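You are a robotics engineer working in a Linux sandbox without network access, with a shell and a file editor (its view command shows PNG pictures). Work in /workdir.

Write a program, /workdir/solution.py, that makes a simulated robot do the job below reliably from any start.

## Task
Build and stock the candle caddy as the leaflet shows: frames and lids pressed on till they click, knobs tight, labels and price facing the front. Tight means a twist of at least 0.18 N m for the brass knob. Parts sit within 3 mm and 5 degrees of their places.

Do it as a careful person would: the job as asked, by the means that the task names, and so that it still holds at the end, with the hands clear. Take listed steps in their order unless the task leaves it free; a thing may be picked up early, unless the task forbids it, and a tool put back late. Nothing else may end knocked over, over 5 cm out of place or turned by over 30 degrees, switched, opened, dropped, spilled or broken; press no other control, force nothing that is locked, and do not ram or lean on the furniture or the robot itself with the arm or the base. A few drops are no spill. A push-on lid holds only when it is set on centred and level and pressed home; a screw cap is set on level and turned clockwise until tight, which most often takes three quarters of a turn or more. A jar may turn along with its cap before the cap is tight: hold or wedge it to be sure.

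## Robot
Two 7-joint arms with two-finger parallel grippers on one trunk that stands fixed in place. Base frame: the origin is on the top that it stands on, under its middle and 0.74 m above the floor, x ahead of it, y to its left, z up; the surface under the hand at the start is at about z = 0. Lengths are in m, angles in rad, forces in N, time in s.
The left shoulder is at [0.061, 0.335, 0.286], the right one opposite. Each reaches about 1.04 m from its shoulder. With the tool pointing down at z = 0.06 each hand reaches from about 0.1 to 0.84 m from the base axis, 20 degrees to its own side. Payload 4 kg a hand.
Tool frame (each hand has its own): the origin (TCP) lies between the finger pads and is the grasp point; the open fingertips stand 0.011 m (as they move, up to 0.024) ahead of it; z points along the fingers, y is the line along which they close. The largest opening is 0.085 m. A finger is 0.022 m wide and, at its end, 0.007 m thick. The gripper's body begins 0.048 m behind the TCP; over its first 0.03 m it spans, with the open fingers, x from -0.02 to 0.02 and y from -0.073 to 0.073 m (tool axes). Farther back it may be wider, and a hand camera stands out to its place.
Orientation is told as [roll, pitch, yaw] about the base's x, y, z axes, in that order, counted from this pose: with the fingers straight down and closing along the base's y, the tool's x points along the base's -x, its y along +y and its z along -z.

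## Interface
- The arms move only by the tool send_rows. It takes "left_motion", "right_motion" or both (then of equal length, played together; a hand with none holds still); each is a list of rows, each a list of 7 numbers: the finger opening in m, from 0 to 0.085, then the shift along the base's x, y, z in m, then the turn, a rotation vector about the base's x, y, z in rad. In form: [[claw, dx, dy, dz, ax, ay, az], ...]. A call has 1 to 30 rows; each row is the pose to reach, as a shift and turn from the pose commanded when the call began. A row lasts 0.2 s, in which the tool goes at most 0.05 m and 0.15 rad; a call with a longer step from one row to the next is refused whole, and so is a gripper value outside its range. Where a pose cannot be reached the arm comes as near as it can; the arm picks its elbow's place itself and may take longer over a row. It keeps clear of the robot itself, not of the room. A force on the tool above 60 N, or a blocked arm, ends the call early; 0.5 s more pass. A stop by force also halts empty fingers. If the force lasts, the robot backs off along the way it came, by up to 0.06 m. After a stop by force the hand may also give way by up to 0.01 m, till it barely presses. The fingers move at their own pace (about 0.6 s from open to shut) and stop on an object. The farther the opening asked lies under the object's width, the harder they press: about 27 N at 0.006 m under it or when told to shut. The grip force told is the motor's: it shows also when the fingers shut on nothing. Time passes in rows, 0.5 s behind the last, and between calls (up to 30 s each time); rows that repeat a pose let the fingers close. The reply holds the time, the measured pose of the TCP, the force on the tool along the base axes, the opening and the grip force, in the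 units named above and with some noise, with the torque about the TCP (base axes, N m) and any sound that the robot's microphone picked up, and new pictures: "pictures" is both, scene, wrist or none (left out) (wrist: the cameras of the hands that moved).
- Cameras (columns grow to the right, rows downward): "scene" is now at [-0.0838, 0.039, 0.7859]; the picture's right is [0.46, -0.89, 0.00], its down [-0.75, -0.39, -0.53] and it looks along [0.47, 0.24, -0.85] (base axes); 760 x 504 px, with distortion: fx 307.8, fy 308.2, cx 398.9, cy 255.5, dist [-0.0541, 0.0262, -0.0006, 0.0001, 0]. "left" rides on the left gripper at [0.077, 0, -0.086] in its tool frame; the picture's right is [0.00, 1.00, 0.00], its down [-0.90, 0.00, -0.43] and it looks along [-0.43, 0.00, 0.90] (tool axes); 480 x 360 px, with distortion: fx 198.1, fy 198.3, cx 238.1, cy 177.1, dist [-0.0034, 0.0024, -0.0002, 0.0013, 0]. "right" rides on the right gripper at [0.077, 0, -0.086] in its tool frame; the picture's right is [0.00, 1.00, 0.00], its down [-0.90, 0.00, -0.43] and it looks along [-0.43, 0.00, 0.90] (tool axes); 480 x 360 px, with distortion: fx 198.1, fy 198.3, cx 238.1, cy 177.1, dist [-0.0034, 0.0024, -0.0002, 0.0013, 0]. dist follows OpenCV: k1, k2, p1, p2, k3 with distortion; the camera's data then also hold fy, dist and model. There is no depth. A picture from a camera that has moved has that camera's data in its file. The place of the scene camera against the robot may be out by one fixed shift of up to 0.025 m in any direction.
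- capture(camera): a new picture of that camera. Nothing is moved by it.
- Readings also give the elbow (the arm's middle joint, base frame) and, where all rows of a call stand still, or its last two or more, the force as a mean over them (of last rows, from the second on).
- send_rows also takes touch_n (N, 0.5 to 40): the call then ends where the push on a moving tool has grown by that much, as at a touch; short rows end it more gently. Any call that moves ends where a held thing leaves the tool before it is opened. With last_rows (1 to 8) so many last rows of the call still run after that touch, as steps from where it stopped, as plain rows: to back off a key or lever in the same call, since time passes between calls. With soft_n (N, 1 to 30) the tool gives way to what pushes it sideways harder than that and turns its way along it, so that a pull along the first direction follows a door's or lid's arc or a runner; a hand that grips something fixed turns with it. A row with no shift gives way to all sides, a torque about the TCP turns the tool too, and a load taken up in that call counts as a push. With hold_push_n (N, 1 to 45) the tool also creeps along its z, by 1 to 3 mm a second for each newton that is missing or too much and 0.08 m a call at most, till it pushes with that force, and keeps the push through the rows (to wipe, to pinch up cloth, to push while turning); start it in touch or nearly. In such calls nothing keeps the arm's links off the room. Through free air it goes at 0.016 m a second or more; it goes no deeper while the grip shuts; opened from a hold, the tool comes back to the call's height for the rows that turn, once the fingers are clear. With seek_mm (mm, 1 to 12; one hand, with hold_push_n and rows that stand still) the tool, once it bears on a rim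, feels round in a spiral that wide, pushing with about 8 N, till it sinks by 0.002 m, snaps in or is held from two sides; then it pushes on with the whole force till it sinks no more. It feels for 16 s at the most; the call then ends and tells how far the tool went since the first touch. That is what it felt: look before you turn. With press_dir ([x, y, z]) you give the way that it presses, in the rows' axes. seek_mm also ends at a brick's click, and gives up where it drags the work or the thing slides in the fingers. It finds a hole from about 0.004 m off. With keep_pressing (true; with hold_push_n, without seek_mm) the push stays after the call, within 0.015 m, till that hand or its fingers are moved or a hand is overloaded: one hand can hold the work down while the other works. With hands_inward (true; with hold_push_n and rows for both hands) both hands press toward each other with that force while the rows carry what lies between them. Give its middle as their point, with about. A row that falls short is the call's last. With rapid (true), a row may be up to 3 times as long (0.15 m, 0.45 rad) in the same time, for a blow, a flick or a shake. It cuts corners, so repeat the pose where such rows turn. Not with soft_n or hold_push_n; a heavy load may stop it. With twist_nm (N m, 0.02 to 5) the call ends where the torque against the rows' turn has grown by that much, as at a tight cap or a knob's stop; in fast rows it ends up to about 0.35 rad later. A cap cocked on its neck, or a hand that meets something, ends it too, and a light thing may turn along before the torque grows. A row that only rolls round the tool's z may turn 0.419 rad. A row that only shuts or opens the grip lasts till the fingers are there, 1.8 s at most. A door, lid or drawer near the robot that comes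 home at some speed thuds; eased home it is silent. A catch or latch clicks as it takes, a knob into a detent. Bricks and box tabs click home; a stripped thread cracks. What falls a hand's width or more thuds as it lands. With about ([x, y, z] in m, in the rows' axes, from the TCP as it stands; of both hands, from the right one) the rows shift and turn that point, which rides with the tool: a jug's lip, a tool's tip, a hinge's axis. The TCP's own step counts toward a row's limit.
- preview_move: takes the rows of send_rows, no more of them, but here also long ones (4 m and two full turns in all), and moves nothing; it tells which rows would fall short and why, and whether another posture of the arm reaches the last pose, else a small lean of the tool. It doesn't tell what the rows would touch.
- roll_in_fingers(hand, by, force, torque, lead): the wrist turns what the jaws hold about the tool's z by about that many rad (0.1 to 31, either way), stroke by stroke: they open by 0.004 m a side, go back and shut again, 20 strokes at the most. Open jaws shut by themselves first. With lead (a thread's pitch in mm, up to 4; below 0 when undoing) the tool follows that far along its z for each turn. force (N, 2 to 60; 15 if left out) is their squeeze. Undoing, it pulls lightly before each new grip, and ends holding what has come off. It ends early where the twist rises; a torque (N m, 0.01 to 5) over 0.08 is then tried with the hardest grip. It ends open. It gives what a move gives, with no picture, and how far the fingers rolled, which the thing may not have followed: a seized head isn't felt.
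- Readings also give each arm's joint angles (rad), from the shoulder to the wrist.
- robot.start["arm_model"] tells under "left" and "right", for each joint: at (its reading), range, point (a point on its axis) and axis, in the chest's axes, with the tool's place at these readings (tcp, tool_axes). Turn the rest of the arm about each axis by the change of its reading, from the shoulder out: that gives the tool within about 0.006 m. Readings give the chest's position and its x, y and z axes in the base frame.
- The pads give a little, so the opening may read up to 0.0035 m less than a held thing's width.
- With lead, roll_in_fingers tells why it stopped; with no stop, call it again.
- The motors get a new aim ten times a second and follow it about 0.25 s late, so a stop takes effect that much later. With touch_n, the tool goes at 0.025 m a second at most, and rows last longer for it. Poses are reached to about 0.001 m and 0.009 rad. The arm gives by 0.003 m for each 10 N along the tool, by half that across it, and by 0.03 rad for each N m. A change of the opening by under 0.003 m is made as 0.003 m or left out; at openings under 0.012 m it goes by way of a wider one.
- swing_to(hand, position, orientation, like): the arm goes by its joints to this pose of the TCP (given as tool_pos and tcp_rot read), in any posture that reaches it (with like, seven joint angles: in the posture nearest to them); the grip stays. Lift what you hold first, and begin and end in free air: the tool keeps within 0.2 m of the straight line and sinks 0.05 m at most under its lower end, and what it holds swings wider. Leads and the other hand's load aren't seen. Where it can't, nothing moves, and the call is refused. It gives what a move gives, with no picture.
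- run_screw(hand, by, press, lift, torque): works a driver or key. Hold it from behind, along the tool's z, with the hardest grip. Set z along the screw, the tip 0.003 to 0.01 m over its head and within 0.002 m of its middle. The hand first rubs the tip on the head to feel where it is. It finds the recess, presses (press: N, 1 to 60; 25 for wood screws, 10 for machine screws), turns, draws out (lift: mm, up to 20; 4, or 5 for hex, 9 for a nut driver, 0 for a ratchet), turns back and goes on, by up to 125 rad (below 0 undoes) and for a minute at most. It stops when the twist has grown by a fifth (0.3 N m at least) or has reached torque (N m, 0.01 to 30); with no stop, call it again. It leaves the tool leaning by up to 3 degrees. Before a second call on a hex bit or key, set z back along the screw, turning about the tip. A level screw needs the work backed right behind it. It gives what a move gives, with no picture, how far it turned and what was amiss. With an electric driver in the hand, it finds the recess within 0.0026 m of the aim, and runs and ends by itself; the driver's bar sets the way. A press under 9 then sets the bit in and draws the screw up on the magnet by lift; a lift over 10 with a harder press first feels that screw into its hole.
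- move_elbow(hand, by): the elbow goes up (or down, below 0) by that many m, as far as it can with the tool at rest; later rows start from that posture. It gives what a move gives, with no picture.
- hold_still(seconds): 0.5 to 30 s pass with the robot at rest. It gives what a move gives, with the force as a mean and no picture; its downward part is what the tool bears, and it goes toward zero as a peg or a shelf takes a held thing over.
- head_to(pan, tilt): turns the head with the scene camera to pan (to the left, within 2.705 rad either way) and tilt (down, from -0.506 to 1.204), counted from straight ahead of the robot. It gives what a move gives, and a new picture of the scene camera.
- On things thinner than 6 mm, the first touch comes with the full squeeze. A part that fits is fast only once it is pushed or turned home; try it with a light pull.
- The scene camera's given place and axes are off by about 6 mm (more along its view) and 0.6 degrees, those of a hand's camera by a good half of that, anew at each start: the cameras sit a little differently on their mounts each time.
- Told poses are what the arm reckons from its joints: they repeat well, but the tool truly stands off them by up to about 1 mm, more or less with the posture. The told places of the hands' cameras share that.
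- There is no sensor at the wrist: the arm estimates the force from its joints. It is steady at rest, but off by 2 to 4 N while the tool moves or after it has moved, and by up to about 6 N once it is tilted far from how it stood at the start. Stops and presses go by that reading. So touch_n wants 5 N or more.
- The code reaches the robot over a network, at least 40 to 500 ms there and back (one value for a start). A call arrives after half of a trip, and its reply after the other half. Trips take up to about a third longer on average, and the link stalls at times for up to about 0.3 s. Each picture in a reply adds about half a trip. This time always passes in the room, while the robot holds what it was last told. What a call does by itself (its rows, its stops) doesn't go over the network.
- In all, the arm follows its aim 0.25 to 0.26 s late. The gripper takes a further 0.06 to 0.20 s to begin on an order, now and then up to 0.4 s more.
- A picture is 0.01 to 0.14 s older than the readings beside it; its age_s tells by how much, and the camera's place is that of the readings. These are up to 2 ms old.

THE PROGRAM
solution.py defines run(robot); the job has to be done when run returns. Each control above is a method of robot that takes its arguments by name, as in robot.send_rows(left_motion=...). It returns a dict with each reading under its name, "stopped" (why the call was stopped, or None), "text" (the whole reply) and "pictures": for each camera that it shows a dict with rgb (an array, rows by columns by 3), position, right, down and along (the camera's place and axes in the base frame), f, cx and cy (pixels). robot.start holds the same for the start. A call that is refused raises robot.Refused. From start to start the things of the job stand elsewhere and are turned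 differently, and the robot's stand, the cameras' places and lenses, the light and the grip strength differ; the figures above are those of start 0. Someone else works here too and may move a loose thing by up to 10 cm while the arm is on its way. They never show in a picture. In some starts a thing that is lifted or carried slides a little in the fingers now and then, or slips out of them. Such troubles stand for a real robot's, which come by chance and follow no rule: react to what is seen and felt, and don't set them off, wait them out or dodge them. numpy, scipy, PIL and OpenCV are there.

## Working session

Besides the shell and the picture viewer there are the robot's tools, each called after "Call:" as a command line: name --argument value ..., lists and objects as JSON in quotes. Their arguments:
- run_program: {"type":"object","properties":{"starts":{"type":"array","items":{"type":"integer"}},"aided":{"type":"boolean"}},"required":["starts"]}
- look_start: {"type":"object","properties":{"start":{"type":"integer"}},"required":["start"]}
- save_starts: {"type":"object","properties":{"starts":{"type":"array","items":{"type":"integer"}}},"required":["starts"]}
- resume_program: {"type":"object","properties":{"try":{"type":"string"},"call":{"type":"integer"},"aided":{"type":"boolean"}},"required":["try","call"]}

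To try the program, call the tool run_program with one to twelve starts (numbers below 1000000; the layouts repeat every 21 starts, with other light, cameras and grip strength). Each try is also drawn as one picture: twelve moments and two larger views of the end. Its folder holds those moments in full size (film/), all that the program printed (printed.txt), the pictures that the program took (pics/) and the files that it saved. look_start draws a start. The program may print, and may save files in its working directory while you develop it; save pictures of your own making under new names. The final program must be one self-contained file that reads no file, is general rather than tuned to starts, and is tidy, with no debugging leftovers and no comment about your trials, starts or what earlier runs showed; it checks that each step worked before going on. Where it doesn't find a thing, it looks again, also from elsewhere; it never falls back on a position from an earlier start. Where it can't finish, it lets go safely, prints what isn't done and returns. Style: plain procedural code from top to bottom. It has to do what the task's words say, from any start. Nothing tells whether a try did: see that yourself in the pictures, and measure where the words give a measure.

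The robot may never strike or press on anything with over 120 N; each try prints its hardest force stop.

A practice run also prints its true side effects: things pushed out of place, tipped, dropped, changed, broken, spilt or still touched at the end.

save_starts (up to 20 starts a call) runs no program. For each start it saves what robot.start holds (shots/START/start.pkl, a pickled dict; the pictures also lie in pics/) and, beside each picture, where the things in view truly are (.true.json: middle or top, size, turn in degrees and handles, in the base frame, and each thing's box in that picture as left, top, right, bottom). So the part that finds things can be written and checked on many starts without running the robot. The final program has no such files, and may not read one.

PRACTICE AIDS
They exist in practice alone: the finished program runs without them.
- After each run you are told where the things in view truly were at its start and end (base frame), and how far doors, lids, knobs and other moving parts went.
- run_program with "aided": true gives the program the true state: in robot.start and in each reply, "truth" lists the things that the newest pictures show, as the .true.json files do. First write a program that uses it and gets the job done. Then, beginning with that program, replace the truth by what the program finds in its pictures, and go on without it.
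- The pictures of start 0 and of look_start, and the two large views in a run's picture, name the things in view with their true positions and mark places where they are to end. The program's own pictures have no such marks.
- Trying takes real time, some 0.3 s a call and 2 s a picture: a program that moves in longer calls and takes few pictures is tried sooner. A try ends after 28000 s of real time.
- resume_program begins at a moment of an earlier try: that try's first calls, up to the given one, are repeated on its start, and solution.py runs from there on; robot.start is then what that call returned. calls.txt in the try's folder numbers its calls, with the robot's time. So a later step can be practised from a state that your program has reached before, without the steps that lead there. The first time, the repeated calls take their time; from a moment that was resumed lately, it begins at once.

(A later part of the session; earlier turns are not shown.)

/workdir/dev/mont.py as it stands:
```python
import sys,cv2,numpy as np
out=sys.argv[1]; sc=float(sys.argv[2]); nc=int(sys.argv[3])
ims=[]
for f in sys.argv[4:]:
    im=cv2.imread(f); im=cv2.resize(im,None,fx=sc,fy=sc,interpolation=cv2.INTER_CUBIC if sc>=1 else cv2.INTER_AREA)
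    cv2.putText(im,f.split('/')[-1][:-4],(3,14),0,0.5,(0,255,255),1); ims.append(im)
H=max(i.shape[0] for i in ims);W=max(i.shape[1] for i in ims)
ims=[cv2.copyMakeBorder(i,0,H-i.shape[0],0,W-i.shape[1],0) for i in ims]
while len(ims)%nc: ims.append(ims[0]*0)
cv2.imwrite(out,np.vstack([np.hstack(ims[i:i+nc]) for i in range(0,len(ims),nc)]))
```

Call:
resume_program --try "009_start0" --call 74

```text
start 0: the program ran to its end; ended at 182 s after 66 calls; force stops 0; side effects: none; picture: runs/010_start0/film.png
truly, at the start (base frame, m): caddy base middle [0.374, 0.226, 0.018], turned 86.0 degrees; upper tier middle [0.513, 0.259, 0.014], turned 91.0 degrees; wooden handle bar middle [0.18, 0.222, 0.008], turned -94.0 degrees; small brown candle middle [0.438, 0.478, 0.031], turned 98.0 degrees; small green candle middle [0.421, 0.565, 0.031], turned 43.0 degrees; small brown candle middle [0.344, 0.687, 0.031], turned 103.0 degrees; small green candle middle [0.281, 0.519, 0.031], turned 104.0 degrees; small brown candle middle [0.243, 0.618, 0.031], turned 174.0 degrees; chalk price sign middle [0.553, 0.686, 0.023], turned 111.0 degrees; end frame middle [0.278, -0.141, 0.131], turned 82.0 degrees; brass knob middle [0.571, 0.471, 0.012], turned 115.0 degrees; end frame middle [0.29, -0.052, 0.131], turned 82.0 degrees; brass knob middle [0.544, 0.552, 0.012], turned 101.0 degrees; small candle lid middle [0.564, 0.027, 0.009], turned 107.0 degrees; small candle lid middle [0.528, -0.05, 0.009], turned 111.0 degrees; small candle lid middle [0.563, -0.187, 0.009], turned 86.0 degrees
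truly, at the end (base frame, m): caddy base middle [0.374, 0.226, 0.018], turned 86.0 degrees; upper tier middle [0.368, 0.226, 0.142], turned 86.0 degrees; wooden handle bar middle [0.367, 0.227, 0.242], turned -94.0 degrees; small brown candle middle [0.438, 0.478, 0.031], turned 98.0 degrees; small green candle middle [0.421, 0.565, 0.031], turned 43.0 degrees; small brown candle middle [0.344, 0.687, 0.031], turned 103.0 degrees; small green candle middle [0.281, 0.519, 0.031], turned 104.0 degrees; small brown candle middle [0.243, 0.618, 0.031], turned 174.0 degrees; chalk price sign middle [0.553, 0.686, 0.023], turned 111.0 degrees; end frame middle [0.357, 0.081, 0.137], turned 86.0 degrees; brass knob middle [0.571, 0.471, 0.012], turned 115.0 degrees; end frame middle [0.378, 0.371, 0.137], turned -94.0 degrees; brass knob middle [0.544, 0.552, 0.012], turned 101.0 degrees; small candle lid middle [0.564, 0.027, 0.009], turned 107.0 degrees; small candle lid middle [0.528, -0.05, 0.009], turned 111.0 degrees; small candle lid middle [0.563, -0.187, 0.009], turned 86.0 degrees
max 0.34: t 141.6 p [0.3671 0.2258 0.3042] off [ 0.2  0.  -0.4] [ 5.  3. -4.] F [-1.4, 1.3, -1.8] M [-0.12, -0.13, -0.11] gap 0.0592 26.9 q3 0.283 stop None
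  fit tier [0.3669 0.226  0.2731] rpy [ 0.13 -0.09 85.59] moved [ 0.3 -0.2 -4.2] [-3.1 -0.8 -0.6] q 0.98 553
held [ 0.0001 -0.0005  0.0309] rpy [179.95  -0.43  -0.01]
above: t 143.5 p [0.3674 0.2258 0.2949] off [ 0.4  0.  -0.7] [ 3.  4. -5.] F [-1.0, 0.5, -1.7] M [0.04, -0.15, -0.05] gap 0.0592 26.9 q3 0.283 stop None
touch: t 151.1 p [0.3676 0.2254 0.1598] off [0. 0. 0.] [0. 0. 0.] F [-0.5, 0.3, -1.8] M [-0.2, -0.04, 0.03] gap 0.0592 27.0 q3 0.267 stop stopped in row 4 (left hand): the force on the tool changed by as much as was asked; the c
   TEXT []
expected z 0.15863765059834084
  fit tier [0.3668 0.2256 0.1269] rpy [ 0.22  0.26 85.54] moved [ 0.3 -0.5 -0.8] [-4.2  4.3 -5.5] q 1.0 42
trav 31 rows 0.02s zmax 0.29: t 163.2 p [0.1739 0.1719 0.1056] off [-0.3  0.1 -0.4] [ 3. -2.  2.] F [-0.6, -0.6, -0.1] M [0.13, -0.01, 0.0] gap 0.0504 0.0 q3 -0.194 stop None
  fit bar [0.1786 0.2214 0.    ] rpy [-0.   -0.   85.75] moved [ 0.6 -0.3  0. ] [ 0.  -0.   1.7] q 0.66 154
shut: t 166.9 p [0.1746 0.1719 0.0264] off [-0.3  0.4  0.4] [ 2. -2. -0.] F [-0.2, 0.6, -0.7] M [0.14, 0.11, 0.06] gap 0.022 26.9 q3 -0.11 stop None
   TEXT []
lifted: t 168.1 p [0.1742 0.1718 0.066 ] off [-0.7  0.3 -0. ] [-2. -3.  2.] F [0.5, 0.8, -3.1] M [0.13, 0.04, 0.09] gap 0.022 27.3 q3 -0.168 stop None
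   TEXT []
  fit bar [0.1774 0.2212 0.0408] rpy [ 0.05  0.51 85.57] moved [-0.6 -0.   1.4] [-4.7  2.1 -5.8] q 0.82 172
held [-0.036   0.0004  0.0423] rpy [-179.89  -23.2  -179.73]
trav 12 rows 0.02s zmax 0.30: t 172.3 p [0.3636 0.177  0.304 ] off [ 0.1  0.5 -0.2] [-2. -3.  0.] F [-1.0, 0.2, -1.7] M [0.11, 0.0, -0.02] gap 0.022 26.7 q3 -0.031 stop None
  fit bar [0.3665 0.2272 0.2794] rpy [-0.09 -0.1  85.82] moved [-0.2  0.6  0.1] [ 3.6  0.9 -1.1] q 0.73 164
held [-0.0367  0.0004  0.0426] rpy [-179.83  -23.   -179.72]
above: t 174.3 p [0.3629 0.1759 0.2895] off [-0.4  0.1 -0.8] [-1. -3. -1.] F [-0.1, 0.1, -2.4] M [0.1, 0.14, -0.01] gap 0.022 27.1 q3 -0.035 stop None
touch: t 177.6 p [0.363  0.1765 0.2607] off [0. 0. 0.] [0. 0. 0.] F [0.0, 0.0, -1.2] M [0.24, 0.15, 0.15] gap 0.022 26.9 q3 -0.038 stop stopped in row 1 (left hand): the force on the tool changed by as much as was asked; the c
   TEXT []
expected z 0.2593336686377268
  fit bar [0.3661 0.2232 0.2378] rpy [-0.07  0.7  85.92] moved [-0.4 -2.9  3.3] [-12.3  -0.3   1.1] q 1.0 84
```

```bash
cd /workdir; d=$(ls -d runs/010*); cat $d/printed.txt | cut -c1-210 | grep -v 'TEXT \[\]' | head -32; python3 dev/mont.py tmp/a.png 0.9 4 $(ls $d/pics/*.png | tail -12)
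```

```text
elbow: t 98.7 p [0.3762 0.367  0.2892] off [0.  0.  0.1] [0. 0. 0.] F [-0.5, 0.7, -0.4] M [-0.02, -0.09, 0.08] gap 0.0504 0.0 q3 0.824 stop None
   TEXT ['left hand out of reach, approached as far as the arm can: row 1']
trav 28 rows 0.03s zmax 0.33: t 105.4 p [ 0.2774 -0.1414  0.2858] off [-0.6 -0.4 -0.2] [ 4. -1. -0.] F [-0.6, 0.9, -0.2] M [-0.03, -0.05, 0.05] gap 0.0504 0.1 q3 1.131 stop None
  fit frame [ 0.2776 -0.1411  0.006 ] rpy [ 0.   -0.   82.43] moved [-0.4 -0.1 -0. ] [ 0.   0.  -1.3] q 0.99 196
shut: t 109.4 p [ 0.2775 -0.1411  0.2159] off [-0.1 -0.  -0.1] [ 4. -3.  1.] F [-0.5, -1.2, 0.9] M [0.29, -0.04, 0.02] gap 0.016 25.9 q3 1.11 stop None
lifted: t 111.0 p [ 0.2778 -0.1413  0.2764] off [ 0.2 -0.2  0.4] [ 4. -3.  1.] F [-0.5, 0.7, -1.6] M [-0.06, -0.07, 0.07] gap 0.016 25.5 q3 1.126 stop None
  fit frame [ 0.2773 -0.1412  0.0624] rpy [-0.05 -0.53 82.4 ] moved [-0.6  0.1 -4.1] [ 9.1 -2.1 -0.6] q 0.99 198
held [-0.0009 -0.0008  0.2136] rpy [-179.93    0.3     0.09]
elbow: t 114.4 p [ 0.2779 -0.1412  0.2761] off [ 0.3 -0.1  0.1] [ 4. -3.  1.] F [-0.2, 0.5, -1.7] M [-0.05, 0.07, 0.08] gap 0.016 26.0 q3 0.358 stop None
   TEXT ['left hand out of reach, approached as far as the arm can: row 1']
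trav 8 rows 0.02s zmax 0.28: t 116.8 p [0.3565 0.083  0.2659] off [-0.3 -0.4  0.3] [ 4. -2.  1.] F [0.2, 0.1, -0.7] M [0.05, 0.09, 0.03] gap 0.016 25.9 q3 0.442 stop None
  fit frame [0.3566 0.0834 0.0451] rpy [-0.21 -0.58 85.9 ] moved [ 0.4  1.5 -7.2] [ 5.7 -2.2  0.1] q 0.97 209
  fit base [ 0.3662  0.2271 -0.    ] rpy [ 0.   -0.   85.79] moved [-0.3  1.  -0. ] [ 0.   0.  -1.2] q 1.0 119
held [ 0.0006 -0.0005  0.2203] rpy [179.96   0.64   0.08]
above: t 118.7 p [0.3564 0.0841 0.2606] off [ 0.1 -0.3  0.3] [4. 3. 2.] F [-0.8, 0.1, -0.4] M [0.01, -0.03, 0.05] gap 0.016 25.7 q3 0.442 stop None
touch: t 120.8 p [0.3566 0.0839 0.2331] off [0. 0. 0.] [0. 0. 0.] F [0.0, -0.4, 1.0] M [0.05, -0.03, -0.03] gap 0.016 26.0 q3 0.433 stop stopped in row 1 (left hand): the force on the tool changed by as much as
expected z 0.23232730225109363
push: t 122.9 p [0.3566 0.0821 0.2319] off [0. 0. 0.] [0. 0. 0.] F [-2.2, -0.6, 17.1] M [0.12, 0.0, -0.03] gap 0.016 26.0 q3 0.429 stop None
   TEXT ['heard: snap']
  fit frame [0.3556 0.0815 0.009 ] rpy [ 0.1  -0.43 85.95] moved [ 0.1 -1.1 -3. ] [7.7 1.1 2.9] q 1.0 196
elbow: t 127.9 p [0.3558 0.0866 0.2937] off [ 0.   0.2 -0.6] [ 2.  2. -1.] F [0.1, 0.4, -1.4] M [0.0, 0.05, 0.03] gap 0.0504 0.1 q3 0.433 stop None
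   TEXT ['left hand out of reach, approached as far as the arm can: row 1']
trav 12 rows 0.01s zmax 0.29: t 130.9 p [0.5132 0.2589 0.1274] off [ 0.3  0.2 -0.6] [ 5.  6. -2.] F [-0.3, -0.4, -0.9] M [0.16, 0.0, 0.04] gap 0.0852 0.1 q3 0.501 stop None
  fit tier [ 0.5124  0.2586 -0.    ] rpy [ 0.   -0.   91.35] moved [-0.5 -0.1 -0. ] [0.  0.  0.6] q 1.0 206
shut: t 135.0 p [0.5125 0.2584 0.0276] off [ 0.1 -0.2 -0.4] [ 5.  3. -3.] F [-0.4, 0.2, 0.0] M [0.12, 0.07, 0.09] gap 0.0592 26.5 q3 0.403 stop None
lifted: t 136.1 p [0.5133 0.2581 0.0674] off [ 0.9 -0.5 -0.6] [ 5.  4. -4.] F [1.2, 0.3, -2.9] M [0.06, 0.35, -0.02] gap 0.0592 27.2 q3 0.449 stop None
  fit tier [0.5126 0.2587 0.0403] rpy [ 0.19  0.03 91.3 ] moved [-0.6  0.4  0.5] [-0.6  2.3  0. ] q 0.98 544
held [ 0.0001 -0.0005  0.0269] rpy [-179.98   -0.32   -0.1 ]
elbow: t 138.5 p [0.5128 0.2586 0.0673] off [ 0.4  0.  -0.7] [ 5.  3. -3.] F [1.2, 0.6, -2.9] M [-0.07, 0.29, 0.01] gap 0.0592 27.2 q3 0.314 stop None
   TEXT ['left hand out of reach, approached as far as the arm can: row 1']
trav 12 rows 0.04s zmax 0.34: t 141.6 p [0.3671 0.2258 0.3042] off [ 0.2  0.  -0.4] [ 5.  3. -4.] F [-1.4, 1.3, -1.8] M [-0.12, -0.13, -0.11] gap 0.0592 26.9 q3 0.283 stop None
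  fit tier [0.3669 0.226  0.2731] rpy [ 0.13 -0.09 85.59] moved [ 0.3 -0.2 -4.2] [-3.1 -0.8 -0.6] q 0.98 553
```

```bash
cd /workdir && ls -la . src dev tmp runs
```

```text
.:
total 80
drwxr-xr-x 10 agent agent  4096 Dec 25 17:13 .
drwxr-xr-x 22 root  root   4096 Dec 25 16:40 ..
drwxr-xr-x  2 agent agent  4096 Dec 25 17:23 __pycache__
drwxr-xr-x  2 agent agent  4096 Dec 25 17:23 dev
drwxr-xr-x  2 agent agent  4096 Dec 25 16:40 pics
drwxr-xr-x 11 agent agent  4096 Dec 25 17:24 runs
drwxr-xr-x 22 agent agent  4096 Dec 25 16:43 shots
-rw-r--r--  1 agent agent 33340 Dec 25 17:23 solution.py
drwxr-xr-x  2 agent agent  4096 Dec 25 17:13 src
drwxr-xr-x  3 agent agent  4096 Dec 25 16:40 start0
drwxr-xr-x  2 agent agent  4096 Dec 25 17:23 tmp

dev:
total 60
drwxr-xr-x  2 agent agent 4096 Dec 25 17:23 .
drwxr-xr-x 10 agent agent 4096 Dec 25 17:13 ..
-rw-r--r--  1 agent agent 3461 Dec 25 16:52 base.py
-rw-r--r--  1 agent agent 1668 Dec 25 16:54 cam.py
-rw-r--r--  1 agent agent 5498 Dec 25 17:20 eng.py
-rw-r--r--  1 agent agent 1912 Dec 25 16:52 ex1.py
-rw-r--r--  1 agent agent 2480 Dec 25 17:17 ex2.py
-rw-r--r--  1 agent agent 1960 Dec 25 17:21 ex3.py
-rw-r--r--  1 agent agent 1964 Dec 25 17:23 ex4.py
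-rw-r--r--  1 agent agent 1076 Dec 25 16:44 kin.py
-rwxr-xr-x  1 agent agent  207 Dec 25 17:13 mk.sh
-rw-r--r--  1 agent agent  576 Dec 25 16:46 mont.py
-rw-r--r--  1 agent agent 4436 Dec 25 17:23 xp.py

runs:
total 44
drwxr-xr-x 11 agent agent 4096 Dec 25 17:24 .
drwxr-xr-x 10 agent agent 4096 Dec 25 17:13 ..
drwxr-xr-x  3 agent agent 4096 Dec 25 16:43 002_start1
drwxr-xr-x  4 agent agent 4096 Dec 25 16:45 003_start0
drwxr-xr-x  4 agent agent 4096 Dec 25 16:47 004_start0
drwxr-xr-x  4 agent agent 4096 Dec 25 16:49 005_start0
drwxr-xr-x  4 agent agent 4096 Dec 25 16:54 006_start0
drwxr-xr-x  4 agent agent 4096 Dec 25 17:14 007_start0
drwxr-xr-x  4 agent agent 4096 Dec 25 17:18 008_start0
drwxr-xr-x  4 agent agent 4096 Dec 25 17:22 009_start0
drwxr-xr-x  4 agent agent 4096 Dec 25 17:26 010_start0

src:
total 48
drwxr-xr-x  2 agent agent 4096 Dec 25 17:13 .
drwxr-xr-x 10 agent agent 4096 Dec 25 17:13 ..
-rw-r--r--  1 agent agent 1543 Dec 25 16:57 10_head.py
-rw-r--r--  1 agent agent 1496 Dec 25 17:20 20_solids.py
-rw-r--r--  1 agent agent 5307 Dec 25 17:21 22_parts.py
-rw-r--r--  1 agent agent 6195 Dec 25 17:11 30_arms.py
-rw-r--r--  1 agent agent 9510 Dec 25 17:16 40_fit.py
-rw-r--r--  1 agent agent 2889 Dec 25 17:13 45_pose.py

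tmp:
total 5864
drwxr-xr-x  2 agent agent    4096 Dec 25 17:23 .
drwxr-xr-x 10 agent agent    4096 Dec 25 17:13 ..
-rw-r--r--  1 agent agent 2548240 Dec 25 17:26 a.png
-rw-r--r--  1 agent agent 1293030 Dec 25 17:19 b.png
-rw-r--r--  1 agent agent 2109030 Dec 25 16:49 c.png
-rw-r--r--  1 agent agent     373 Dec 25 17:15 g2.py
-rw-r--r--  1 agent agent    2040 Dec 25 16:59 g3.py
-rw-r--r--  1 agent agent    3125 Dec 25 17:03 g4.py
-rw-r--r--  1 agent agent    1948 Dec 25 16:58 g_base.py
-rw-r--r--  1 agent agent    1164 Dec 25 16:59 g_base2.py
-rw-r--r--  1 agent agent     612 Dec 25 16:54 l.txt
-rw-r--r--  1 agent agent     812 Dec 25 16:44 lay.py
-rw-r--r--  1 agent agent     176 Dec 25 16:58 m0.npy
-rw-r--r--  1 agent agent     176 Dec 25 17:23 m1.npy
-rw-r--r--  1 agent agent    1494 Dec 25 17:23 t.py
```

```bash
cd /workdir && cat src/10_head.py src/20_solids.py src/22_parts.py
```

```text
"""Builds and stocks the candle caddy."""
import cv2
import numpy as np
from scipy.ndimage import gaussian_filter1d
from scipy.optimize import least_squares
from scipy.spatial.transform import Rotation

PI = np.pi
DOWN = np.diag([-1.0, 1.0, -1.0])      # tool axes with the fingers straight down

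# What the program knows while it runs; filled in by run().
state = {}


# ---------------------------------------------------------------- geometry

def frame(at=(0, 0, 0), axes=np.eye(3)):
    pose = np.eye(4)
    pose[:3, :3], pose[:3, 3] = axes, at
    return pose


def turn(x=0.0, y=0.0, z=0.0):
    return Rotation.from_rotvec([x, y, z]).as_matrix()


def upright(x, y, z, yaw):
    return frame((x, y, z), turn(z=yaw))


def inverse(pose):
    return frame(-pose[:3, :3].T @ pose[:3, 3], pose[:3, :3].T)


def apply(pose, points):
    return np.asarray(points, float) @ pose[:3, :3].T + pose[:3, 3]


def yaw_of(pose):
    return np.arctan2(pose[1, 0] - pose[0, 1], pose[0, 0] + pose[1, 1])


def lean_of(pose):
    return np.arccos(np.clip(pose[2, 2], -1, 1))


def wrap(angle):
    return (angle + PI) % (2 * PI) - PI


def unit(vector):
    return vector / np.linalg.norm(vector, axis=-1, keepdims=True)


def turn_between(a, b):
    """Rotation vector, in base axes, that takes the axes of pose a to those of pose b."""
    return Rotation.from_matrix(b[:3, :3] @ a[:3, :3].T).as_rotvec()


def distance(a, b):
    return np.linalg.norm(a[:3, 3] - b[:3, 3])


def shifted(pose, by):
    return frame(pose[:3, 3] + by, pose[:3, :3])


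# ---------------------------------------------------------------- shapes of the parts

# Colours as shares of the table's colour. Nothing is measured against "unknown".
PAINTS = {"table": (1.0, 1.0, 1.0), "iron": (0.29, 0.28, 0.27), "hole": (0.08, 0.08, 0.08),
          "oak": (0.88, 0.72, 0.48), "walnut": (0.52, 0.35, 0.28), "brass": (0.72, 0.52, 0.1),
          "brown": (0.33, 0.22, 0.13), "green": (0.24, 0.32, 0.23), "wax": (0.6, 0.55, 0.45),
          "label": (0.92, 0.9, 0.84), "steel": (0.6, 0.6, 0.6), "unknown": (0.0, 0.0, 0.0)}
PAINT_INDEX = {name: i for i, name in enumerate(PAINTS)}
COLOURS = np.array(list(PAINTS.values()))


def block(x, y, z, paint):
    """A box given by its three ranges."""
    ranges = np.array([x, y, z], float)
    return {"pose": frame(ranges.mean(1)), "half": np.abs(ranges[:, 1] - ranges[:, 0]) / 2,
            "round": False, "bore": 0.0, "paint": PAINT_INDEX[paint]}


def rod(a, b, radius, paint, bore=0.0):
    """A cylinder from a to b, a tube if it has a bore."""
    a, b = np.array(a, float), np.array(b, float)
    z = unit(b - a)
    x = unit(np.cross((0, 1, 0) if abs(z[1]) < 0.9 else (1, 0, 0), z))
    return {"pose": frame((a + b) / 2, np.column_stack([x, np.cross(z, x), z])),
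            "half": np.array([radius, radius, np.linalg.norm(b - a) / 2]),
            "round": True, "bore": bore, "paint": PAINT_INDEX[paint]}


def disc(x, y, z, radius, paint, bore=0.0):
    return rod((x, y, z[0]), (x, y, z[1]), radius, paint, bore)



def fence(half_x, half_y, foot, top):
    """A rail on balusters round a tray."""
    solids = []
    for side in (-1, 1):
        solids += [rod((-half_x, side * half_y, top), (half_x, side * half_y, top), 0.0018, "iron"),
                   rod((side * half_x, -half_y, top), (side * half_x, half_y, top), 0.0018, "iron")]
        solids += [disc(x, side * half_y, (foot, top), 0.0008, "iron") for x in np.linspace(-half_x, half_x, 9)]
    return solids


def jar(colour):
    """A candle; its glossy side mirrors the table, so only rim and wax show their edges."""
    return [disc(0, 0, (0.0476, 0.062), 0.0235, colour, bore=0.0205), disc(0, 0, (0, 0.0486), 0.0206, "wax"),
            disc(0, 0, (0, 0.0612), 0.0236, "unknown", bore=0.0233)]


# Each part stands on z = 0 of its own frame. The caddy's length is x, and its front faces -y.
SIDES = (-1, 1)
POST_X, POST_Y = 0.145, 0.042
SHAPES = {
    "base": [block((-0.14, 0.14), (-0.05, 0.05), (0.010, 0.0117), "iron"),
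             block((-0.0358, 0.0358), (-0.064, -0.05), (0.004, 0.018), "iron"),
             block((-0.0315, 0.0315), (-0.0606, -0.0546), (0.0179, 0.01805), "hole")]
    + fence(0.128, 0.047, 0.0117, 0.0347)
    + [block((i * 0.138, i * 0.152), (-0.05, 0.05), (0, 0.011), "iron") for i in SIDES]
    + [disc(i * POST_X, j * POST_Y, (0.011, 0.036), 0.0062, "iron") for i in SIDES for j in SIDES]
    + [disc(i * POST_X, j * POST_Y, (0.0359, 0.03605), 0.0032, "hole") for i in SIDES for j in SIDES],
    "tier": [block((-0.1403, 0.1403), (-0.029, 0.029), (0, 0.003), "iron")]
    + fence(0.1206, 0.028, 0.003, 0.025)
    + [block((i * 0.1497, i * 0.158), (-0.029, 0.029), (0, 0.003), "iron") for i in SIDES]
    + [block((i * 0.13, i * 0.155), (j * 0.0097, j * 0.0288), (0, 0.003), "iron") for i in SIDES for j in SIDES],
    "frame": [block((-0.003, 0.003), (-0.008, 0.008), (0.1155, 0.2225), "iron"),
              block((-0.006, 0.006), (-0.029, 0.029), (0.110, 0.1157), "iron"),
              disc(0, 0, (0.2225, 0.25), 0.003, "steel")]
    + [disc(0, j * POST_Y, (0, 0.057), 0.0026, "iron") for j in SIDES]
    + [disc(0, j * POST_Y, (0.022, 0.0257), 0.0056, "iron") for j in SIDES]
    + [rod((0, j * POST_Y, 0.057), (0, j * 0.0225, 0.110), 0.0026, "iron") for j in SIDES],
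    "bar": [block((-0.163, 0.163), (-0.0105, 0.0105), (0, 0.016), "walnut")]
    + [disc(i * POST_X, 0, (0.0159, 0.01605), 0.0042, "hole") for i in SIDES],
    "brown candle": jar("brown"),
    "green candle": jar("green"),
    "lid": [disc(0, 0, (0.007, 0.0158), 0.0245, "oak"), disc(0, 0, (0.0158, 0.017), 0.0233, "oak"),
            disc(0, 0, (0, 0.007), 0.019, "unknown")],
    "knob": [disc(0, 0, (0, 0.02), 0.0128, "brass"), disc(0, 0, (0.02, 0.024), 0.009, "brass")],
    "sign": [block((-0.03, 0.03), (-0.002, 0.002), (0, 0.034), "oak")],
    "stand": [block((-0.04, 0.04), (-0.02, 0.02), (0, 0.0155), "oak")],
    "rack": [block((-0.073, 0.073), (-0.06, 0.06), (0, 0.028), "oak")],
}


def tip_of(gap):
    """How far the fingertips stand ahead of the tool point."""
    return 0.011 + 0.013 * (1 - min(gap / 0.085, 1) ** 2.3)


def hand_solids(gap):
    """Fingers, linkage, body, wrist and camera, in the tool's frame."""
    tip, inner = tip_of(gap), gap / 2
    solids = [disc(0, 0, (-0.15, -0.078), 0.04, "unknown"), disc(0, 0, (-0.35, -0.14), 0.047, "unknown"),
              block((-0.02, 0.02), (-0.064 - gap / 9, 0.064 + gap / 9), (-0.1, -0.048), "unknown"),
              block((0.03, 0.1), (-0.05, 0.05), (-0.14, -0.09), "unknown")]
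    for side in SIDES:
        solids += [block((-0.011, 0.011), (side * inner, side * (inner + 0.008)), (tip - 0.02, tip), "unknown"),
                   block((-0.012, 0.012), (side * inner, side * (inner + 0.015)), (tip - 0.04, tip - 0.018), "unknown"),
                   block((-0.02, 0.02), (side * (inner - 0.004), side * (inner + 0.03)), (-0.05, tip - 0.038), "unknown")]
    return solids


def surface_points(solids, spacing=0.007):
    """Points spread over the surfaces of solids."""
    clouds = []
    for solid in solids:
        half = solid["half"]
        grid = np.stack(np.meshgrid(*(np.linspace(-1, 1, int(2 * h / spacing) + 2) for h in half)), -1).reshape(-1, 3)
        grid = grid[np.abs(grid).max(1) == 1]
        if solid["round"]:
            grid[:, :2] *= np.abs(grid[:, :2]).max(1, keepdims=True) / (np.hypot(grid[:, :1], grid[:, 1:2]) + 1e-9)
        clouds.append(apply(solid["pose"], grid * half))
    cloud = np.vstack(clouds)
    return cloud[np.unique(np.round(cloud / 0.003), axis=0, return_index=True)[1]]


def bounds_of(points):
    return block(*zip(points.min(0), points.max(0)), "unknown")


def nearest(solids, points):
    """The least distance between solids and points; below zero where a point lies inside."""
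    least = np.inf
    for solid in solids:
        local = np.abs(apply(inverse(solid["pose"]), points))
        if solid["round"]:
            beyond = np.column_stack([np.hypot(local[:, 0], local[:, 1]), local[:, 2]]) - solid["half"][1:]
        else:
            beyond = local - solid["half"]
        gaps = np.linalg.norm(np.maximum(beyond, 0), axis=1) + np.minimum(beyond.max(1), 0)
        least = min(least, gaps.min(initial=np.inf))
    return least


SURFACES = {kind: surface_points(solids) for kind, solids in SHAPES.items()}
```

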